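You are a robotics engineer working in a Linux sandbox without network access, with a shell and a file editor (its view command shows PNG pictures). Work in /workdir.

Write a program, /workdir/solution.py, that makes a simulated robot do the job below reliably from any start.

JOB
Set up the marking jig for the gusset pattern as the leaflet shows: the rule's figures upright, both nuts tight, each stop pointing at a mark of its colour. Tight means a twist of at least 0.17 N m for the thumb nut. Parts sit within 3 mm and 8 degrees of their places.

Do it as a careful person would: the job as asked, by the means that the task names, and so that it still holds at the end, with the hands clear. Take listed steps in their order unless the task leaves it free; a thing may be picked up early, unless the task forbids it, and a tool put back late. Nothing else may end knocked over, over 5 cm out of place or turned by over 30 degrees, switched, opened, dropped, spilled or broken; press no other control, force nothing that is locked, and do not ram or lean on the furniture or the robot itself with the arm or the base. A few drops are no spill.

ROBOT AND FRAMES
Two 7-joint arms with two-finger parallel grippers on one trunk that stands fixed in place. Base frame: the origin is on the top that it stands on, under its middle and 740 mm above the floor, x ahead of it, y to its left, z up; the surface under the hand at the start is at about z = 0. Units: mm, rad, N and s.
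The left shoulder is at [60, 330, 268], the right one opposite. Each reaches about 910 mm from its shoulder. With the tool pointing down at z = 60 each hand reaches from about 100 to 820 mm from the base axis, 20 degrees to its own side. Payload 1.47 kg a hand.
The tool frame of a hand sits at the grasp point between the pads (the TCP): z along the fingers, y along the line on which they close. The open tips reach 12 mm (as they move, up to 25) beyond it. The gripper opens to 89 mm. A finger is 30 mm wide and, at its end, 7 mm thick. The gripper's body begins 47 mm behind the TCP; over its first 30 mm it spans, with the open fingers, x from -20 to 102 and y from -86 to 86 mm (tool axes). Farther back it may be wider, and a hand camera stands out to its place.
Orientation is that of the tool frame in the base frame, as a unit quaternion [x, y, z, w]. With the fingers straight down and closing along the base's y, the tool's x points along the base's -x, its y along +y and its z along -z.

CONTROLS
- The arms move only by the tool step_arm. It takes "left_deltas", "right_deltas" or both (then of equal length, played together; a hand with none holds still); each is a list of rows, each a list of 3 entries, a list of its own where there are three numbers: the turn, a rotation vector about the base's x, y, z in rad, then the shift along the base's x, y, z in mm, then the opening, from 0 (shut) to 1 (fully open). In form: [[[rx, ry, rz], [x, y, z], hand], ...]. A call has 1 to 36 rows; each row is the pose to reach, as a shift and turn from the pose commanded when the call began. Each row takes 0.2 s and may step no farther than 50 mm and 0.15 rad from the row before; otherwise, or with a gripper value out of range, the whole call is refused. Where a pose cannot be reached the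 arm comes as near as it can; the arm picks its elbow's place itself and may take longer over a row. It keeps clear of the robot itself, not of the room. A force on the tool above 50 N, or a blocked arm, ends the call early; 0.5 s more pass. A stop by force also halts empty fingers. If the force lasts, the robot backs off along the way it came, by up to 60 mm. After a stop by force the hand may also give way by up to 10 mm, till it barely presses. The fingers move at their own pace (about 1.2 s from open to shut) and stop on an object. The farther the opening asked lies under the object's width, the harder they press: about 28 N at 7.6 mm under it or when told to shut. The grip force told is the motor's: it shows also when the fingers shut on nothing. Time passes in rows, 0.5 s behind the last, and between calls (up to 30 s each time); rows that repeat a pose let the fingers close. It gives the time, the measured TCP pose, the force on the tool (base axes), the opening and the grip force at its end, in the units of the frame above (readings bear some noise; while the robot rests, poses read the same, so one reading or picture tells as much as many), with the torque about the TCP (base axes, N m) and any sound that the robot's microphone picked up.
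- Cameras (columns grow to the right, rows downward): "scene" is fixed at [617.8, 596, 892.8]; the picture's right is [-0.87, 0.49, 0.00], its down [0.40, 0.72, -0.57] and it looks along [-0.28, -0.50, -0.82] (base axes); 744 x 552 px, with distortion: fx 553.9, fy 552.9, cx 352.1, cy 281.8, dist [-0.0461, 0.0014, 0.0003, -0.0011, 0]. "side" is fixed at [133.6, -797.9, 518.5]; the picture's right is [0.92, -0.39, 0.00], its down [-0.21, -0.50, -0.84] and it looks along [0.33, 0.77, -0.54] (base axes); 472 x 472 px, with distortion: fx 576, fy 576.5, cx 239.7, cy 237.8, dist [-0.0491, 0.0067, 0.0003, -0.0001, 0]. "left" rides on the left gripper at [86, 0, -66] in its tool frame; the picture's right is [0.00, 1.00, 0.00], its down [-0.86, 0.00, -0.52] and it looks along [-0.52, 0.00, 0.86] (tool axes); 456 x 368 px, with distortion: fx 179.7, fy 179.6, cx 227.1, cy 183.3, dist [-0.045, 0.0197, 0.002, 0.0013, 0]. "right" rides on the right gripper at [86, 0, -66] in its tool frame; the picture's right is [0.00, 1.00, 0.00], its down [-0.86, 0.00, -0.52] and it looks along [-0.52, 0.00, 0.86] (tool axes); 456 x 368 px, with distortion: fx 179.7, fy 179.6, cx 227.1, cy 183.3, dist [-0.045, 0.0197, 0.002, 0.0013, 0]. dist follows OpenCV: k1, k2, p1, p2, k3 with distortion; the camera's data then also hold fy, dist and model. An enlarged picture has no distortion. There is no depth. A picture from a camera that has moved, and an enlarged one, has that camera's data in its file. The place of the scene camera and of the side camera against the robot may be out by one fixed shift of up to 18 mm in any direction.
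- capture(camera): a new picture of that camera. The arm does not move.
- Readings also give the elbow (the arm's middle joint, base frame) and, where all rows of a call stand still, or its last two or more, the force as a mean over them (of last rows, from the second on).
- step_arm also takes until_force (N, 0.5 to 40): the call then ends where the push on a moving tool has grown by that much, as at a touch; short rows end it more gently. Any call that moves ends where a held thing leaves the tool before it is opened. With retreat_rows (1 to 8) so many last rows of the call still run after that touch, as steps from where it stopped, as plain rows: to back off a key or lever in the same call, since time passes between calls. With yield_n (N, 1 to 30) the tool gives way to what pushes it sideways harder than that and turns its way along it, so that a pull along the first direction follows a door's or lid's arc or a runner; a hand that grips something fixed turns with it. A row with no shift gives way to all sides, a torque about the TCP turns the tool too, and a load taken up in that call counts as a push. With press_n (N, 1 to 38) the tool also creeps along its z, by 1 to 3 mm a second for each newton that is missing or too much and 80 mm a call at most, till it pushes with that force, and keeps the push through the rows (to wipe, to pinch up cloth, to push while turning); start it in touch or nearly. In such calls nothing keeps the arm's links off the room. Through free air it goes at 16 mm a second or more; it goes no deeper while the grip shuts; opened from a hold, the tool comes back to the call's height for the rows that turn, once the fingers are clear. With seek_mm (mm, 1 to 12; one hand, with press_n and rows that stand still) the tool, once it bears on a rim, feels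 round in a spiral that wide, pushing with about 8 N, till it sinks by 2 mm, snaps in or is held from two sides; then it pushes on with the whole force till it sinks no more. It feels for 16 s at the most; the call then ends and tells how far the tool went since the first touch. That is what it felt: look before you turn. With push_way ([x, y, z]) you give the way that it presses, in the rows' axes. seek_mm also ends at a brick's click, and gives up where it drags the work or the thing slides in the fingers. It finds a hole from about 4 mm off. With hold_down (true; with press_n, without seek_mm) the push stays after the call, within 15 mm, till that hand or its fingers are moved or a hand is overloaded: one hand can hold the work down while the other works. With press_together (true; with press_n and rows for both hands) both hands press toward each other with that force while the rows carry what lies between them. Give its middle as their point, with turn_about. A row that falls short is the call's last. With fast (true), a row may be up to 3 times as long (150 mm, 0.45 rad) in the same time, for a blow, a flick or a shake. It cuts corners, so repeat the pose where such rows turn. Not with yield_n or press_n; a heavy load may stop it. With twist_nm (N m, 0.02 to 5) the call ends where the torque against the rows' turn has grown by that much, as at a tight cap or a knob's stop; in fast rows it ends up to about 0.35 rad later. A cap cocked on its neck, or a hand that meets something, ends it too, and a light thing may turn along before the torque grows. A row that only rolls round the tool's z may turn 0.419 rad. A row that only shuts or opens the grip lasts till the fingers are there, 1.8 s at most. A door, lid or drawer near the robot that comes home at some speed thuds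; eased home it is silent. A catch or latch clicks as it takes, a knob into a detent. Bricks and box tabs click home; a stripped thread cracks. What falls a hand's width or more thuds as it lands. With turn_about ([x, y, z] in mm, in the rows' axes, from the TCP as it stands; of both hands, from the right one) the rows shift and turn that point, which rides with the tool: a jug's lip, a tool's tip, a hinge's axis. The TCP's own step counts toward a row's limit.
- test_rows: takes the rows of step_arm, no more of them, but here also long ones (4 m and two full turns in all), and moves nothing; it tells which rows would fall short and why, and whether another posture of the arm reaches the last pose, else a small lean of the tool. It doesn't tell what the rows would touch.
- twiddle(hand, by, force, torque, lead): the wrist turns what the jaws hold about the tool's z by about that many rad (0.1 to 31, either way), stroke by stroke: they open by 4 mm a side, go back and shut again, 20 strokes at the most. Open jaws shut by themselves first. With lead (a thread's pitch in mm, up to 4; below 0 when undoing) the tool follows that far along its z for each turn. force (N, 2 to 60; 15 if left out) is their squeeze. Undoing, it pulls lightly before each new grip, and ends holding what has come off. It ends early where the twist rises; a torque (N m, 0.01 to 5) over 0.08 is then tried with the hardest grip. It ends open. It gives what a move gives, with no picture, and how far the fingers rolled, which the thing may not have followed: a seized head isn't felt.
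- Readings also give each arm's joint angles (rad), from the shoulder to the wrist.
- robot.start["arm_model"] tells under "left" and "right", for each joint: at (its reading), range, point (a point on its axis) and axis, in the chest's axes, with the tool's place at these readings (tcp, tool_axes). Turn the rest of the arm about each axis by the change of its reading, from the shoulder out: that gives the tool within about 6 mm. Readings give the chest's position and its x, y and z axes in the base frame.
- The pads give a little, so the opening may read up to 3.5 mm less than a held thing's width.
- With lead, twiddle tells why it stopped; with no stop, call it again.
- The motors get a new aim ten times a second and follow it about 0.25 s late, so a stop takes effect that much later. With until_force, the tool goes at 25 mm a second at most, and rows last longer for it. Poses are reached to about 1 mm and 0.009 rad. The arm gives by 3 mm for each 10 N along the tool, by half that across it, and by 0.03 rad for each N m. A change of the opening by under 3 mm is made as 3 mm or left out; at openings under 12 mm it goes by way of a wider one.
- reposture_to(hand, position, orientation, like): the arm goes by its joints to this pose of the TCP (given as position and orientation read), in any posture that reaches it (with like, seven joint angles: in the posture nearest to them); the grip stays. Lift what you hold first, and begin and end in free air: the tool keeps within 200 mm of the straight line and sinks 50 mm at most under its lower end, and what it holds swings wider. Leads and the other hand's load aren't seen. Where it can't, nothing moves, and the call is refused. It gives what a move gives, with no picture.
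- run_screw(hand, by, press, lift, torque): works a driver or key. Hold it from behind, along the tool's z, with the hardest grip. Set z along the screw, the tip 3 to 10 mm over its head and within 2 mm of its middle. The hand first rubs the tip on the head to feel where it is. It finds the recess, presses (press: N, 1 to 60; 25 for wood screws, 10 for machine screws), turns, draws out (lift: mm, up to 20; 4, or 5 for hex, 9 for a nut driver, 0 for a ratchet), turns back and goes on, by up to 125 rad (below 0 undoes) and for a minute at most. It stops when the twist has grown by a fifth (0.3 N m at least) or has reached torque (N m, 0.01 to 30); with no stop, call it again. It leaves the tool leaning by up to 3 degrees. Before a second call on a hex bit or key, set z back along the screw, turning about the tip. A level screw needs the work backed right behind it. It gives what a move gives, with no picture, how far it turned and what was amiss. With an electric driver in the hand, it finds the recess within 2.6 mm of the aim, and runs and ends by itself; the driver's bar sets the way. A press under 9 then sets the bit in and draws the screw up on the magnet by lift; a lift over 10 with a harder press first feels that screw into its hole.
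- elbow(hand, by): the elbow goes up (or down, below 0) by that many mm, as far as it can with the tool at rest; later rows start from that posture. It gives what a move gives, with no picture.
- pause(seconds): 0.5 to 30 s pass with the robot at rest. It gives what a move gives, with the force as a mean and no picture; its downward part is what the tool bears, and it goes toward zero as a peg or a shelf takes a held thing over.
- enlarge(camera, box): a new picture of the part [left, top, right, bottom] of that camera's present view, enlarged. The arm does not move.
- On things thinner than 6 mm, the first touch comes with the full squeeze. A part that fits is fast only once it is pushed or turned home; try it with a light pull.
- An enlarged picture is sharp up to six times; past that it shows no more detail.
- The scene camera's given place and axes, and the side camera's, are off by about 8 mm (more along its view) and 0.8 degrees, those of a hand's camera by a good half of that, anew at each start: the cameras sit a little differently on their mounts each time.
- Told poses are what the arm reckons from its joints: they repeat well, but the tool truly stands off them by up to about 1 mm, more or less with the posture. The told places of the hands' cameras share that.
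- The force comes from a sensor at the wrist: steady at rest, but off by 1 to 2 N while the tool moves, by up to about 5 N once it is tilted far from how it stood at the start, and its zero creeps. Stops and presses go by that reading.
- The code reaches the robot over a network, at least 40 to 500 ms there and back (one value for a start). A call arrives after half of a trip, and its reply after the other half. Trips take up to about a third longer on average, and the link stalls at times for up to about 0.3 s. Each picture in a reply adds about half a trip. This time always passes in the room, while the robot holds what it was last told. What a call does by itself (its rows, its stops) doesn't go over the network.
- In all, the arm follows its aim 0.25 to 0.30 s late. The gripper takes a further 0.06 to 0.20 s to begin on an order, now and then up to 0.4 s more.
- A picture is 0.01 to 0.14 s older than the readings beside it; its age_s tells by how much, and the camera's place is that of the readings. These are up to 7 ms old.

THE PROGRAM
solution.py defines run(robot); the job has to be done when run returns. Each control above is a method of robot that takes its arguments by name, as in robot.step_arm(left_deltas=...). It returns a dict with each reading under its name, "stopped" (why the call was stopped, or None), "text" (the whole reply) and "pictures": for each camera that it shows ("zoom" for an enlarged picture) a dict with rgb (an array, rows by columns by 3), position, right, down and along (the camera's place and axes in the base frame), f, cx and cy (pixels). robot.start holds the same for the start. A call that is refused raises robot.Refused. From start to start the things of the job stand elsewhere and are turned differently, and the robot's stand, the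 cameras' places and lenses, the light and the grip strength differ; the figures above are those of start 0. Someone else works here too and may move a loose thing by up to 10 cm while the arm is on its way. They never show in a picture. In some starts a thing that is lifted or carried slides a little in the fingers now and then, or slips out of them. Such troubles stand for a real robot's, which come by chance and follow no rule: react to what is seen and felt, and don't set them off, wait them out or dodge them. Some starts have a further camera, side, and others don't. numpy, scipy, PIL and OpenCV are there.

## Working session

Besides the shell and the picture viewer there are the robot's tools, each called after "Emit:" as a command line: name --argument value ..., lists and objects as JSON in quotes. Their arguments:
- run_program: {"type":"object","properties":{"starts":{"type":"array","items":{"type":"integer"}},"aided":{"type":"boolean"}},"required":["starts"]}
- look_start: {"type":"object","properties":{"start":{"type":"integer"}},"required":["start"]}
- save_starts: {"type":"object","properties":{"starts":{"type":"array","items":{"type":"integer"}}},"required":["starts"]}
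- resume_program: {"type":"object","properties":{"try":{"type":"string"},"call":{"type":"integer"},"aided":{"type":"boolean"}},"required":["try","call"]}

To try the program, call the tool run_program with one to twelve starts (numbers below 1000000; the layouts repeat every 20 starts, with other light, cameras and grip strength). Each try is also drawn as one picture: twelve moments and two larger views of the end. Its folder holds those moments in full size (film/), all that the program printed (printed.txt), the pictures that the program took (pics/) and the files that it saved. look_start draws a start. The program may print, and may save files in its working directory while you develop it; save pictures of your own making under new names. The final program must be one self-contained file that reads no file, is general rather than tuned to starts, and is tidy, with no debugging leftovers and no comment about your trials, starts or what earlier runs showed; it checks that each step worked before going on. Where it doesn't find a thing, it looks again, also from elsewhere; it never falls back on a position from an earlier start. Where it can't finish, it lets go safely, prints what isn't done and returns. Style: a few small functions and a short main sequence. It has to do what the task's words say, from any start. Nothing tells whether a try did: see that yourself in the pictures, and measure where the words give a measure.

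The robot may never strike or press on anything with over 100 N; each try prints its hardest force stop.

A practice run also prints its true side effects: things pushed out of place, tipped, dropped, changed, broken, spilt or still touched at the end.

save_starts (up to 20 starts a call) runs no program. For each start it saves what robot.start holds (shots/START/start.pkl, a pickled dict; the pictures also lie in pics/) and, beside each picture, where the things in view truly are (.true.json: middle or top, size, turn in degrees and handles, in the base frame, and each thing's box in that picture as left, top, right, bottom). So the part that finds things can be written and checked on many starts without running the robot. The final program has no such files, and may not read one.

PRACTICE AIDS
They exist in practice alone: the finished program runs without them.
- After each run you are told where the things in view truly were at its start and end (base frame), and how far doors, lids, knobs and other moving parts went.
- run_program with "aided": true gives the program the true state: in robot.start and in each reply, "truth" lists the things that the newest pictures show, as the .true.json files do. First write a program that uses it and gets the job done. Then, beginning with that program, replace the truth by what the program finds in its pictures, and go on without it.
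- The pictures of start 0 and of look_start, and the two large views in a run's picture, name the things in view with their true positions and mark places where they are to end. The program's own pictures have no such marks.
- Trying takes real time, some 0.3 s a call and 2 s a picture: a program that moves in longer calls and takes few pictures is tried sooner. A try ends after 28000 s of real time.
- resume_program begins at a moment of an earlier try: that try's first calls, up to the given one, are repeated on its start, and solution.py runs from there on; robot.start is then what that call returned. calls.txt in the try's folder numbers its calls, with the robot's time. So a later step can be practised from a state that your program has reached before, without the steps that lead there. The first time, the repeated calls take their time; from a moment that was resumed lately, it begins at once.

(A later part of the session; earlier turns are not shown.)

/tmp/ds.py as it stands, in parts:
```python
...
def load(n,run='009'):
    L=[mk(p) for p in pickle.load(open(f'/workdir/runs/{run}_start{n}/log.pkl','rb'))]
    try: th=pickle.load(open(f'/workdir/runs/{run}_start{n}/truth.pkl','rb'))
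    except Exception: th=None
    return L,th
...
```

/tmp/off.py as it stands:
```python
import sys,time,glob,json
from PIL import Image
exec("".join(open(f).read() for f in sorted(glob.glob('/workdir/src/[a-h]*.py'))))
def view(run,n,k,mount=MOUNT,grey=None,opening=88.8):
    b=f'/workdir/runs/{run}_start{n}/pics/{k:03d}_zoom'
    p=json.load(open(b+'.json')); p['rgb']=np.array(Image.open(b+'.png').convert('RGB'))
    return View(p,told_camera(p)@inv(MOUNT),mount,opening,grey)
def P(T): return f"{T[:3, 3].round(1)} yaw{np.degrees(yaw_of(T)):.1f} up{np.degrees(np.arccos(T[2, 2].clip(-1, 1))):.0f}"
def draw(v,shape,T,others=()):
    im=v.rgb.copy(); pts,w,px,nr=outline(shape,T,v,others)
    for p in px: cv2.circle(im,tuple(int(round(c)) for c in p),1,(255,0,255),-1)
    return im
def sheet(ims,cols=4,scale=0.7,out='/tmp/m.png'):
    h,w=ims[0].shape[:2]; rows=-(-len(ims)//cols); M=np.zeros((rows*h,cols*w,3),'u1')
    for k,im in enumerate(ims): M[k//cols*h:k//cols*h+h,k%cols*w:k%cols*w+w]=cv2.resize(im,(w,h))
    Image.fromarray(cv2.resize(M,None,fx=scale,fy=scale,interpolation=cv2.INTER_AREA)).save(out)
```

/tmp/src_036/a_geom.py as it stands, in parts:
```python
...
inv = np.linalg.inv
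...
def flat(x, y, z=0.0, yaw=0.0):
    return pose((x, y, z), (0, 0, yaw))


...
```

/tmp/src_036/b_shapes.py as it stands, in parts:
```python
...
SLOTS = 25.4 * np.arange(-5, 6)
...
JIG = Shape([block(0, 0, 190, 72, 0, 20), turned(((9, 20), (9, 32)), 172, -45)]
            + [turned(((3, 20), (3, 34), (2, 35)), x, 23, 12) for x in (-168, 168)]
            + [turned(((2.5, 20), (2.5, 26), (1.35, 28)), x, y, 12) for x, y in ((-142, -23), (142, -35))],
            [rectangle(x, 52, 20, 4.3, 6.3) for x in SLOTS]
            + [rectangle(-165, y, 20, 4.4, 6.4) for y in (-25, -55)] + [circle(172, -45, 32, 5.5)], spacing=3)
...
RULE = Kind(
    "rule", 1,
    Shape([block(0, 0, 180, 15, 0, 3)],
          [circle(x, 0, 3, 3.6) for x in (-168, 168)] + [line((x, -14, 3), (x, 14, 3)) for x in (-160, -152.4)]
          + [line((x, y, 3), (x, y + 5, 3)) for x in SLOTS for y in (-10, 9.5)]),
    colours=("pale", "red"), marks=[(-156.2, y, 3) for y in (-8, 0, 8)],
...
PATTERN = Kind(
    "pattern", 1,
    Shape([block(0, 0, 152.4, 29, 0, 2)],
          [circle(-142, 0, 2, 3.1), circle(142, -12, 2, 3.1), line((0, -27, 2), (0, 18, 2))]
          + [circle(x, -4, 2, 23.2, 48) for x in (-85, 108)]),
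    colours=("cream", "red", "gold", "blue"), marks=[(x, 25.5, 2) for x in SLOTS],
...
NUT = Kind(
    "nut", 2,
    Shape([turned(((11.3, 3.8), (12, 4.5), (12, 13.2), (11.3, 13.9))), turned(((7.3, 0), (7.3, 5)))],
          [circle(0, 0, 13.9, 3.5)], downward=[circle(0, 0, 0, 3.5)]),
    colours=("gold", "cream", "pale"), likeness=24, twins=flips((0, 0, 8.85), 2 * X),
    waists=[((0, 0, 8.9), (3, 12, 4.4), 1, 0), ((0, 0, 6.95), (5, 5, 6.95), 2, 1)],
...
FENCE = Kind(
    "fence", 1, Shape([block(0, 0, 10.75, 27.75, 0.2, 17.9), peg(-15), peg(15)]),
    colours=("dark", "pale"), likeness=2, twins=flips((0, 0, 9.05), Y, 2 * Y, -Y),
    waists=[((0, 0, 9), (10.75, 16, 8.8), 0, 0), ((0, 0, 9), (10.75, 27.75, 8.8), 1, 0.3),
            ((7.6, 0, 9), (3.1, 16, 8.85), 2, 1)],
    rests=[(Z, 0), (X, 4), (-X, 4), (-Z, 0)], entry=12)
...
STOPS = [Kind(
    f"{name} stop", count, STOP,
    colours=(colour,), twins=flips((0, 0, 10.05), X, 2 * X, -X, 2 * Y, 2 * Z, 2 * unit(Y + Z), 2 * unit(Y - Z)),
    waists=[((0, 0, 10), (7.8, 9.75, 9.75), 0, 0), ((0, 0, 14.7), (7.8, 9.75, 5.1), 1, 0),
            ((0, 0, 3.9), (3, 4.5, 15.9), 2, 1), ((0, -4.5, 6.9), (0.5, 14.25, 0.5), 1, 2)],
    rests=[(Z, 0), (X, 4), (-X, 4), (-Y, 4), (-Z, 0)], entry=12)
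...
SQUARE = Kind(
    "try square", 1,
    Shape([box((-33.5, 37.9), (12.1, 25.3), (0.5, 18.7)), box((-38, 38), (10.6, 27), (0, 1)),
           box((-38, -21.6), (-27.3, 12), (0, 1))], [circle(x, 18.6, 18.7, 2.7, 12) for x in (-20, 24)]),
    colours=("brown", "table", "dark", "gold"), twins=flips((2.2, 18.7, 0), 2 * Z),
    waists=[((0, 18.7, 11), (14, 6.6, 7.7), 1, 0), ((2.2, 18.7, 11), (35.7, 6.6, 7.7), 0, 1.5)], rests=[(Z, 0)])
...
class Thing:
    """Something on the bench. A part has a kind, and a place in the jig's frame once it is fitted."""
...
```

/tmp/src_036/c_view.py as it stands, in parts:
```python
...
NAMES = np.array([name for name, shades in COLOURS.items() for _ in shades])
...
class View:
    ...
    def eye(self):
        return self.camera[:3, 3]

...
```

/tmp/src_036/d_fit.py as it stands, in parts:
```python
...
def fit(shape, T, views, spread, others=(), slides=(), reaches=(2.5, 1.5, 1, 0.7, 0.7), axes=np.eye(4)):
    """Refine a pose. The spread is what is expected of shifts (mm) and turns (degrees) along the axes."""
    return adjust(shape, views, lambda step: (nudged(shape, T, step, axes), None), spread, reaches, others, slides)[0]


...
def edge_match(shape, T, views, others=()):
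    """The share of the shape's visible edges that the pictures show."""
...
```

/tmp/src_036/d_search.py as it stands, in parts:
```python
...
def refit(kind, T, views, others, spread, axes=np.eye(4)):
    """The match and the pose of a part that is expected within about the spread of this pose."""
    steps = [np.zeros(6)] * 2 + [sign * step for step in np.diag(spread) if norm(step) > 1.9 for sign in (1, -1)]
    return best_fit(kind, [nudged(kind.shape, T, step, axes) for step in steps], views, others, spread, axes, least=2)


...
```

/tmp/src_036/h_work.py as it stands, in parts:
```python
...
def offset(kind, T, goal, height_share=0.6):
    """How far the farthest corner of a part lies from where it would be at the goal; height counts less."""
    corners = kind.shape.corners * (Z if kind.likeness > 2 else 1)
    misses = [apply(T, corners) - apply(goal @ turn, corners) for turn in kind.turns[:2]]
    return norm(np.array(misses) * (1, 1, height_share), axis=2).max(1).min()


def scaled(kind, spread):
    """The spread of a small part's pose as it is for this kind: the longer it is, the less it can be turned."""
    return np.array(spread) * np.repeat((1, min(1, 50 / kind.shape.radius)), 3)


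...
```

View /workdir/runs/036_start140/film.png

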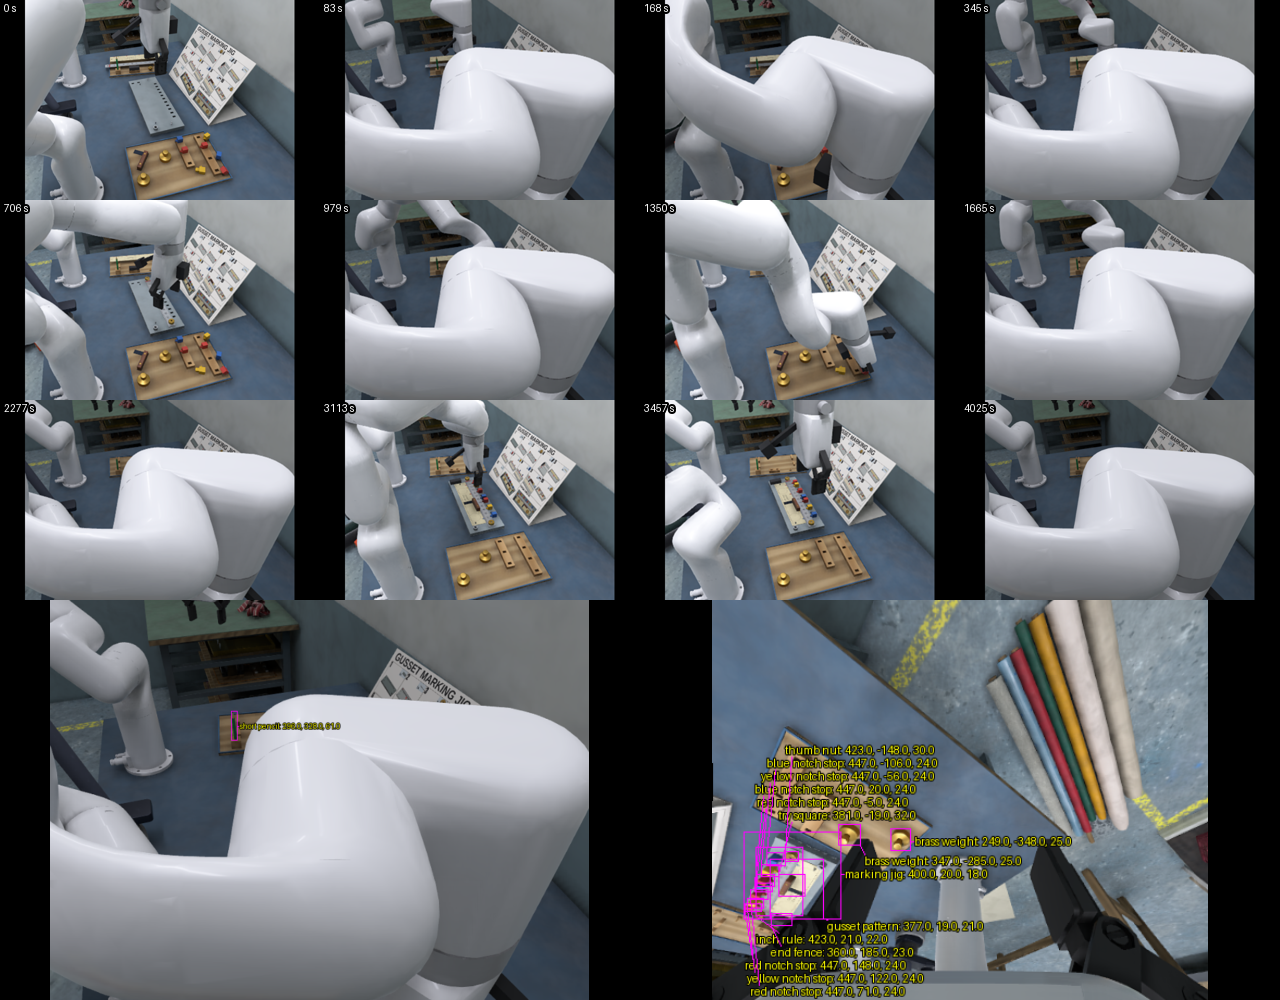

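```bash
cd /workdir; cat > /tmp/h140.py <<'EOF'
exec(open('/tmp/off.py').read())
import pickle
C=pickle.load(open('/tmp/cal036.pkl','rb')); n=140
def W(k,side,opening=88.8): return view('036',n,k,C[n,side][1],C[n,side][2],opening)
places=[(RULE,flat(0,23,20)),(NUT,flat(-168,23,23)),(NUT,flat(168,23,23)),(FENCE,flat(-165,-40,20)),(PATTERN,flat(0,-23,20))]
places+=[(k,flat(SLOTS[s-1],52,20)) for k,ss in zip(STOPS,((1,4,7),(2,9),(6,11))) for s in ss]
def parts(J): return [Thing(k.shape,J@p,k,p) for k,p in places]
PAL=dict(table=(70,90,130),pale=(200,200,200),cream=(255,245,190),wood=(170,130,90),dark=(30,30,30),brown=(100,50,20),red=(255,0,0),gold=(255,200,0),blue=(0,0,255),green=(0,200,0))
def classes(v): return np.array([PAL[n] for n in NAMES],'u1')[v.shades]
SQ=flat(38,-20.2,22)
EOF
cat /tmp/h140.py - > /tmp/t2.py <<'EOF'
ims=[]
for kj,k in ((827,837),(861,873),(890,900),(919,931),(948,960),(1038,1050)):
  for side in ('left','right'):
    J=C[n,side][0]; vj=W(kj,side,13); J=fit(JIG,J,[vj],(5,5,.7,.1,.1,1.5),parts(J),(8,4)); ej=edge_match(JIG,J,[vj],parts(J))
    v=W(k,side,24); o=parts(J)+[Thing(JIG,J)]
    m,T=refit(SQUARE,J@SQ,[v],o,scaled(SQUARE,(1.5,1.5,1,2,2,2)))
    print(k,side,'jig',P(J),round(ej,2),'sq',round(m,2),P(inv(J)@T),'off',round(offset(SQUARE,T,J@SQ),1),v.eye.round())
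    if side=='left': ims+=[draw(v,SQUARE.shape,T,o),classes(v)]
sheet(ims,4,0.8)
EOF
export OMP_NUM_THREADS=1 OPENBLAS_NUM_THREADS=1; python /tmp/t2.py
```

```text
837 left jig [3.995e+02 2.130e+01 1.000e-01] yaw-90.0 up0 0.93 sq 0.82 [ 41.1 -17.3  21.7] yaw-0.3 up2 off 4.5 [399. -99. 233.]
837 right jig [398.6  14.6  -0.4] yaw-90.8 up0 0.55 sq 0.77 [ 41.1 -16.1  21.4] yaw0.3 up2 off 5.3 [ 398. -106.  230.]
873 left jig [ 3.997e+02  2.090e+01 -2.000e-01] yaw-90.0 up0 0.94 sq 0.81 [ 40.9 -18.7  21.6] yaw0.2 up0 off 3.4 [399. -98. 235.]
873 right jig [ 4.005e+02  1.450e+01 -2.000e-01] yaw-90.9 up0 0.3 sq 0.74 [ 41.4 -19.1  21.3] yaw0.8 up1 off 4.0 [ 398. -106.  231.]
900 left jig [3.995e+02 2.090e+01 1.000e-01] yaw-90.0 up0 0.95 sq 0.81 [ 41.8 -18.5  21.5] yaw-0.0 up0 off 4.3 [399. -99. 233.]
900 right jig [398.6  14.3  -0.5] yaw-90.6 up0 0.58 sq 0.7 [ 41.7 -17.4  21.7] yaw0.2 up3 off 4.9 [ 398. -107.  229.]
931 left jig [ 3.998e+02  2.090e+01 -1.000e-01] yaw-90.0 up0 0.94 sq 0.79 [ 39.5 -18.6  21.8] yaw0.0 up3 off 2.7 [401. -85. 240.]
931 right jig [ 4.007e+02  1.390e+01 -4.000e-01] yaw-89.9 up0 0.52 sq 0.8 [ 40.4 -19.7  21.7] yaw-0.2 up0 off 2.7 [400. -92. 237.]
960 left jig [ 3.996e+02  2.090e+01 -1.000e-01] yaw-90.0 up0 0.95 sq 0.8 [ 40.4 -18.5  21.8] yaw-0.1 up0 off 3.0 [400. -87. 237.]
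960 right jig [ 4.006e+02  1.380e+01 -3.000e-01] yaw-89.9 up0 0.56 sq 0.78 [ 40.1 -19.7  21.6] yaw-0.2 up0 off 2.3 [398. -94. 235.]
1050 left jig [399.6  21.1  -0. ] yaw-90.0 up0 0.9 sq 0.8 [ 38.5 -18.7  22.1] yaw0.2 up1 off 1.8 [400. -98. 233.]
1050 right jig [398.3  14.6  -0.5] yaw-90.7 up0 0.59 sq 0.77 [ 39.1 -17.1  21.7] yaw0.6 up0 off 3.6 [ 399. -106.  230.]
```

View /tmp/m.png

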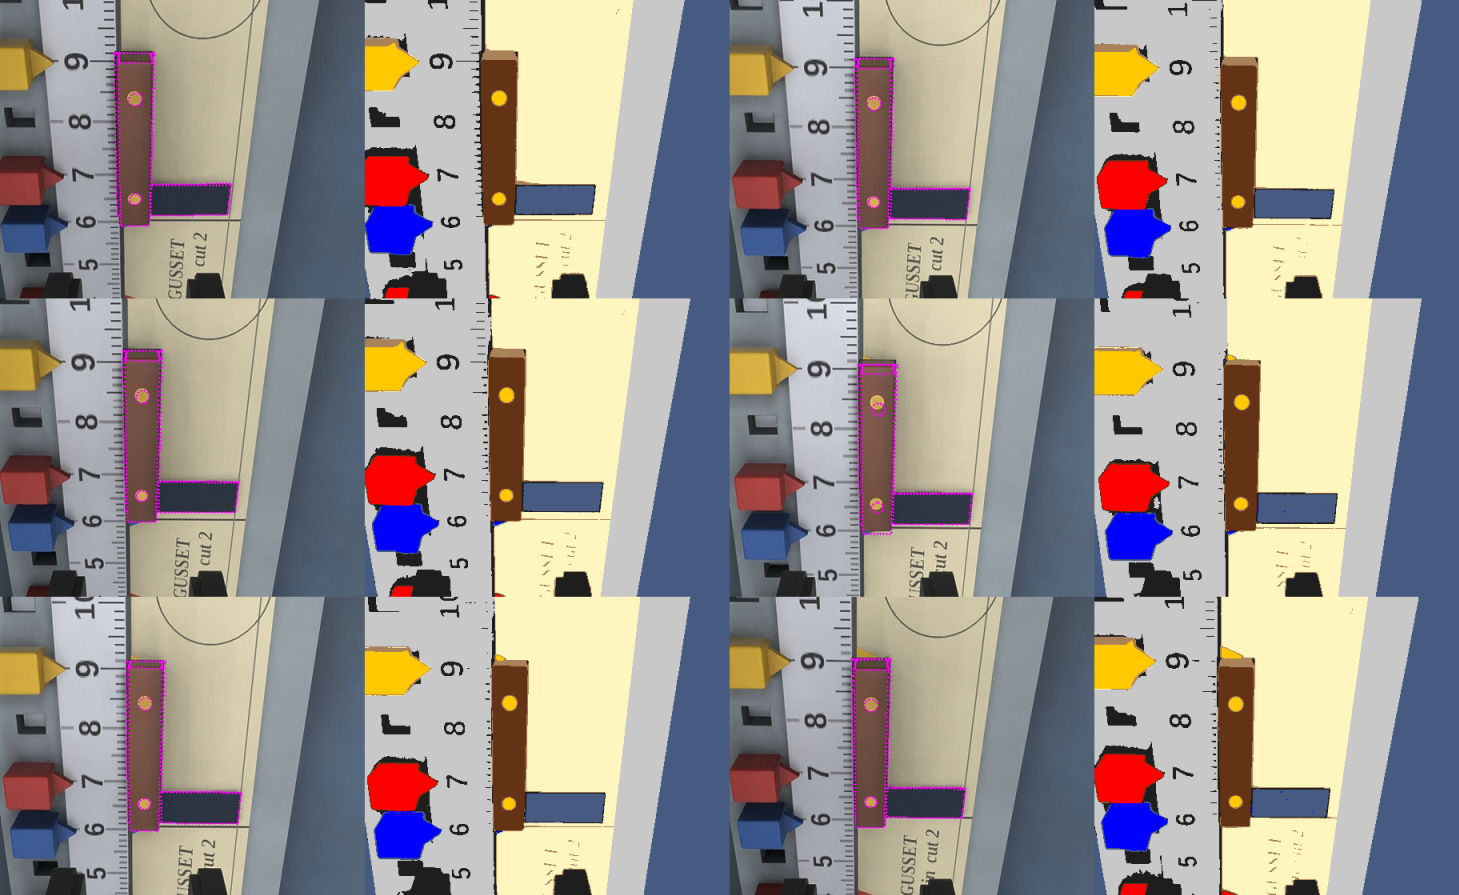

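```bash
cd /workdir; md5sum solution.py /tmp/solution_036.py; wc -l src/*.py
```

```text
3226a4e1ab4161601b2d196fc494fad7  solution.py
3226a4e1ab4161601b2d196fc494fad7  /tmp/solution_036.py
   206 src/a_geom.py
   173 src/b_shapes.py
    81 src/c_view.py
   117 src/d_fit.py
   271 src/d_search.py
   237 src/e_arm.py
   320 src/f_bench.py
   284 src/g_plan.py
   346 src/h_work.py
    86 src/z_dev.py
  2121 total
```

```bash
cd /workdir; cat src/h_work.py
```

```text
# ---------------------------------------------------------------- moving a part

def offset(kind, T, goal, height_share=0.6):
    """How far the farthest corner of a part lies from where it would be at the goal; height counts less."""
    corners = kind.shape.corners * (Z if kind.likeness > 2 else 1)
    misses = [apply(T, corners) - apply(goal @ turn, corners) for turn in kind.turns[:2]]
    return norm(np.array(misses) * (1, 1, height_share), axis=2).max(1).min()


def scaled(kind, spread):
    """The spread of a small part's pose as it is for this kind: the longer it is, the less it can be turned."""
    return np.array(spread) * np.repeat((1, min(1, 50 / kind.shape.radius)), 3)


def look_at(bench, arm, part, spread, views=()):
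    """Take one more picture of a part that lies about where it is expected, and correct its pose."""
    views, others = [*views, arm.zoom(part.centre, 1.15 * part.shape.radius + 8)], bench.beside(part)
    merit, T = refit(part.kind, part.pose, views, others, scaled(part.kind, spread))
    merit = min(merit, match(part.kind, T, views[-1:], others))
    if merit < 0.55 or better_twin(part.kind, T, views, others, 5) is not None:
        bench.forget(part)
        raise Trouble(f"the {part.kind.name} does not lie as expected")
    part.pose = T
    return views


def reach_for(bench, arm, part, grasp_pose):
    """Bring the open fingers around the part, looking twice on the way."""
    expected, spread = part.pose, (2, 2, 1.5, 1, 1, 3)
    travel(bench, arm, lookout(part.pose @ grasp_pose))
    views = look_at(bench, arm, part, spread)
    if arm.feel(backed(part.pose @ grasp_pose, 35), 10) > NEAR:
        raise Trouble(f"something is in the way of the {part.kind.name}")
    look_at(bench, arm, part, spread, views)
    distance, angle = gap(part.pose, expected)
    if distance > 6 or angle > 8:
        raise Trouble(f"the {part.kind.name} has moved")
    if arm.feel(part.pose @ grasp_pose, 2.5, 4) > 3:
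        raise Trouble(f"the fingers don't get around the {part.kind.name}")


def take(bench, leg):
    """Grip the part and lift it."""
    arm, part, grasp = leg.arm, leg.take.part, leg.grasp
    part.pose = leg.take.pose
    reach_for(bench, arm, part, grasp.pose)
    if part.kind.bite and lean_of(grasp.pose) > 20:  # the pads' corners have to come right down beside the strip
        arm.feel(lifted(arm.pose, -4), 0.7, 2)
    arm.clamp(grasp.width - part.kind.squeeze)
    if not arm.grips(grasp.width):
        raise Trouble(f"the fingers missed the {part.kind.name}")
    arm.part, arm.hold = part, inv(arm.pose) @ part.pose
    arm.hold[1, 3] = inv(grasp.pose)[1, 3]
    if arm.feel(lifted(arm.pose, RISE), 5, 12) > NEAR or not arm.grips(grasp.width):
        raise Trouble(f"the {part.kind.name} did not come up")


def aim(bench, leg):
    """See how the part sits in the fingers and where the jig lies; returns the tool's pose with the part at its end."""
    arm, part, kind = leg.arm, leg.take.part, leg.take.part.kind
    part.pose = arm.pose @ arm.hold
    views = [arm.zoom(part.centre, 1.15 * part.shape.radius + 12)]
    merit, T = 0, arm.pose @ arm.hold
    for spread in ((2, 0.5, 2, 1, 2, 1), (8, 0.5, 6, 1.5, 14, 1.5)):
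        if merit < 0.7:
            found = refit(kind, arm.pose @ arm.hold, views, bench.beside(part), scaled(kind, spread), arm.pose)
            merit, T = found if found[0] > merit + 0.04 else (merit, T)
    if not arm.grips(leg.grasp.width) or (merit < 0.5 and leg.give.place is not None):
        raise Trouble(f"the {kind.name} has slipped")
    if merit >= 0.5:
        part.pose, arm.hold = T, inv(arm.pose) @ T
    if leg.give.place is None:
        return leg.give.pose @ inv(arm.hold)
    if not kind.bite:
        views.append(arm.zoom(apply(bench.jig.pose, leg.give.place[:3, 3]), 130))
    follow_jig(bench, views)
    return bench.jig.pose @ leg.give.place @ inv(arm.hold)


def line_up(bench, leg, height):
    """Hold the part this high right over its end; returns the tool's pose with the part there."""
    arm, part = leg.arm, leg.take.part
    for look in range(4):
        goal = aim(bench, leg)
        if look and offset(part.kind, part.pose, lifted(goal @ arm.hold, height), 0.2) < 0.8:
            break
        if Space(bench.things(part)).clearance(leg.grasp.hand, lifted(goal, 1.3 * leg.give.slack), 1) < -1.5:
            raise Trouble(f"the {part.kind.name} has slid too far in the fingers")
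        arm.feel(lifted(goal, height))
    return goal


def lower(arm, goal, slack):
    """Lower the hand to within the slack of the goal's height; after a touch, go on from where it has given way to."""
    for force in (4, 6, 9):
        if arm.feel(goal, 1.5, force) < slack:
            return True
        goal = lifted(arm.pose, goal[2, 3] - arm.pose[2, 3])
    return False


def true_up(arm, goal):
    """Slide a part that stands free sideways till the hand is within a millimetre of the goal."""
    for _ in range(4):
        arm.settle()
        miss = (goal - arm.pose)[:3, 3] * (1, 1, 0)
        if norm(miss) < 0.9:
            break
        arm.play([shifted(arm.pose, 0.8 * miss)])


def deliver(bench, leg):
    """Carry the part over its end, line it up, and lower it till it or a finger touches."""
    arm, part, kind = leg.arm, leg.take.part, leg.take.part.kind
    entry, release, play = (0, -5, 6.5) if leg.give.place is None else (kind.entry, kind.release, 3)
    travel(bench, arm, lifted(leg.give.pose @ inv(arm.hold), kind.entry + HOVER))
    for _ in range(3):
        goal = line_up(bench, leg, max(entry, leg.give.slack) + 6)
        down = lower(arm, lifted(goal, release), leg.give.slack + play - release)
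        if not down and entry and not kind.bite and arm.grips(leg.grasp.width):
            arm.seek()
            down = arm.pose[2, 3] < goal[2, 3] + 3
        if down:
            if leg.give.place is not None and not entry:
                true_up(arm, goal)
            part.pose = goal @ arm.hold
            return
        arm.feel(lifted(goal, entry + 12), 5, 12)
    raise Trouble(f"the {kind.name} does not go in")


def let_go(arm, opening):
    arm.part = None
    arm.grip(opening)
    start = arm.pose
    arm.feel(backed(start, 35), 5, 10)
    arm.play(rows_between(arm.pose, lookout(start), 25))


def put_back(bench, leg):
    """After trouble: lower what the hand still holds where it came from, let go, and have the part looked for."""
    arm, part = leg.arm, leg.take.part
    if arm.part and arm.grips(leg.grasp.width):
        with contextlib.suppress(Trouble):
            if gap(arm.pose @ arm.hold, leg.take.pose)[0] > 15:
                travel(bench, arm, lifted(leg.take.pose @ inv(arm.hold), RISE))
        arm.feel(lifted(arm.pose, -arm.pose[2, 3]), 3, 4)
    if arm.part:
        part.pose = arm.pose @ arm.hold
        part.pose[2, 3] = min(part.pose[2, 3], 25)
    let_go(arm, leg.grasp.opening)
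    bench.forget(part)


def move(bench, leg):
    """Do one leg and see where the part has come to lie, a strip from all sides. A stance that fails is noted."""
    part = leg.take.part
    for step, stance in ((take, leg.take), (deliver, leg.give)):
        try:
            step(bench, leg)
        except Trouble:
            bench.setbacks.append((leg.arm, stance))
            put_back(bench, leg)
            raise
    let_go(leg.arm, leg.grasp.opening)
    part.moves += 1
    if part.kind.bite:
        bench.forget(part)
    else:
        look_at(bench, leg.arm, part, (1.5, 1.5, 1, 2, 2, 2))


def nudge(bench, kind):
    """Push a part of this kind that no grasp reaches into more room, and have it looked for."""
    arm, part, start, shift = plan_push(bench, kind)
    travel(bench, arm, lookout(start))
    if arm.feel(backed(start, 35), 10) < NEAR and arm.feel(start, 2.5, 4) < 3:
        arm.feel(shifted(start, shift), 2.5, 5)
        arm.play([shifted(arm.pose, -0.1 * shift)])
        part.pose = shifted(part.pose, (arm.pose - start)[:3, 3])
    let_go(arm, 0)
    bench.forget(part)


def put_in_place(bench, kind, place):
    """Bring a part of this kind to its place, given in the jig's frame, and return it."""
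    for _ in range(8):
        if bench.hints or not bench.loose(kind):
            search(bench)
        for part in bench.parts:
            if part.kind is kind and offset(kind, part.pose, bench.jig.pose @ place) < kind.leeway:
                part.place, bench.setbacks = place, []
                return part
        if not bench.loose(kind):
            raise Trouble(f"the {kind.name} was not found")
        leg = plan_move(bench, kind, place)
        if not leg:
            nudge(bench, kind)
            continue
        try:
            move(bench, leg)
        except JigMoved:
            raise
        except Trouble as trouble:
            print(f"Trying again: {trouble}.")
    raise Trouble(f"the {kind.name} could not be fitted")


# ---------------------------------------------------------------- the nuts

STUD_THREAD, TIGHT = 6, 0.17


def plan_strokes(bench, nut):
    """An arm, the grasp with which its strokes on the nut begin, and how far it is free to roll from there."""
    space = Space(bench.things(nut))
    grasps = np.array([pointing_down(0, 0, fingertip(24) - 2.5) @ turn for turn in NUT.turns])
    arms = sorted(bench.arms, key=lambda arm: arm.distance_to(nut.centre) + 200 * arm.parked)
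    for steps, arm in itertools.product((10, 6, 4, 2), arms):
        costs = [strain(arm, T, space) + 9 * (space.clearance(hand_shape(38), T, 3) < 3) for T in nut.pose @ grasps]
        for cost, k in sorted((np.roll(costs, -k)[:steps + 1].max(), k) for k in range(len(grasps))):
            if cost < 2.5:
                make_way(bench, arm)
                arm.asked, stroke = 36, nut.pose @ np.roll(grasps, -k, 0)[:steps + 1]
                if way_to(bench, arm, lookout(stroke[0]), stroke):
                    return arm, grasps[k], steps * 2 * np.pi / len(grasps)
    raise Trouble("no hand has room to turn the nut")


def screw_on(bench, x):
    """Set a nut on the stud at this x, screw it down until the twist rises, and give it one more hard stroke."""
    nut = put_in_place(bench, NUT, flat(x, 23, 23 + STUD_THREAD))
    nut.pose, seat = bench.jig.pose @ nut.place, lifted(nut.place, -STUD_THREAD)
    arm, grasp_pose, sweep = plan_strokes(bench, nut)
    travel(bench, arm, lookout(nut.pose @ grasp_pose))
    for distance, play in ((35, NEAR), (0, 2.5)):
        follow_jig(bench, [arm.zoom(nut.centre, 130)])
        if arm.feel(backed(nut.pose @ grasp_pose, distance), 5, 4) > play:
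            let_go(arm, 36)
            bench.forget(nut)
            raise Trouble("the fingers don't get around the nut")
    start = arm.pose
    firm = any(arm.stroke(start, sweep, TIGHT) for _ in range(int(2 * np.pi * (STUD_THREAD + 2) / sweep)))
    arm.stroke(start, min(sweep, 0.7), 0.28)
    let_go(arm, 36)
    follow_jig(bench, [arm.zoom(nut.centre, 130)])
    nut.pose = bench.jig.pose @ seat
    look_at(bench, arm, nut, (0.5, 0.5, 3, 1, 1, 1))
    if not firm or offset(NUT, nut.pose, bench.jig.pose @ seat, 1) > 4:
        bench.forget(nut)
        raise Trouble("a nut is not tight")
    nut.place = seat


# ---------------------------------------------------------------- the job

def lay_pattern(bench):
    """Fit the pattern; returns for each kind of stop the slots (their x in the jig) that face its marks."""
    pattern = put_in_place(bench, PATTERN, flat(0, -23, 20))
    arm = min(bench.arms, key=lambda arm: arm.distance_to(pattern.centre) + 200 * arm.parked)
    views = []
    for turn in (0, 90, -90, 45):
        look_from(bench, arm, pattern.centre, 260, turn)
        views += [arm.zoom(apply(pattern.pose, (x, 20, 2)), 85) for x in (-65, 65)]
        T = fit(pattern.shape, pattern.pose, views, (2, 2, 0.5, 0.1, 0.1, 0.5), bench.beside(pattern))
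        slots = {kind: SLOTS[marks_seen(kind.colours, apply(T, PATTERN.marks), views) > 0.45] for kind in STOPS}
        if all(len(slots[kind]) == kind.count for kind in STOPS):
            return slots
    bench.forget(pattern)
    raise Trouble("the pattern's marks could not be read")


def disturbed(bench):
    """Look over the jig from two sides; returns the parts that have left their places."""
    found = []
    for side in (-1, 1):
        parts = [part for part in bench.parts if part.place is not None and part.kind not in (RULE, PATTERN, NUT)
                 and side * (part.place[0, 3] - 1) > 0]
        middle = apply(bench.jig.pose, (90 * side, 0, 20))
        arm, shots = min(bench.arms, key=lambda arm: arm.distance_to(middle) + 200 * arm.parked), []
        for turn in (-70, 70):
            look_from(bench, arm, middle, 280, turn)
            shots.append([arm.zoom(middle, 150)] + [arm.zoom(p.centre, 1.15 * p.shape.radius + 15) for p in parts])
        wide_views, *close_views = map(list, zip(*shots))
        follow_jig(bench, wide_views)
        for part, views in zip(parts, close_views):
            merit, T = refit(part.kind, part.pose, views, bench.beside(part), (1.5, 1.5, 1, 2, 2, 2))
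            turned_round = better_twin(part.kind, T, views, bench.beside(part), 5) is not None
            if merit < 0.55 or turned_round or offset(part.kind, T, part.pose) > part.kind.leeway:
                found.append(part)
    return found


def recheck(bench):
    """See that all parts are still in their places, and put back those that aren't."""
    for _ in range(2):
        strays = disturbed(bench)
        for part in strays:
            bench.forget(part)
            persist(bench, put_in_place, part.kind, part.place)
        if not strays:
            break


def persist(bench, step, *arguments):
    """Do a step of the job; after trouble, take stock anew and try again."""
    for attempt in range(4):
        try:
            if attempt or not bench.trays:
                take_stock(bench, attempt)
            return step(bench, *arguments)
        except Trouble as trouble:
            if attempt == 3:
                raise
            print(f"Looking again: {trouble}.")


def assemble(bench):
    """The leaflet's steps, in its order."""
    persist(bench, put_in_place, RULE, flat(0, 23, 20))
    for x in (-168, 168):
        persist(bench, screw_on, x)
    persist(bench, put_in_place, FENCE, flat(-165, -40, 20))
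    for kind, slots in persist(bench, lay_pattern).items():
        for x in slots:
            persist(bench, put_in_place, kind, flat(x, 52, 20))
    persist(bench, put_in_place, SQUARE, flat(38, -20.2, 22))
    for x in (-85, 108):
        persist(bench, put_in_place, WEIGHT, flat(x, -27, 22))
    persist(bench, put_in_place, PENCIL, flat(172, -45, 6))
    persist(bench, recheck)


def run(robot):
    bench = Bench(robot)
    try:
        assemble(bench)
        print("The jig is set up.")
    except Trouble as trouble:
        undone = [kind.name for kind in KINDS if bench.loose(kind) or kind in bench.missing()]
        print(f"Not done: {trouble}. Still to be fitted: {', '.join(undone) or 'nothing'}.")
    for arm in bench.arms:
        with contextlib.suppress(Trouble):
            park(bench, arm)
```

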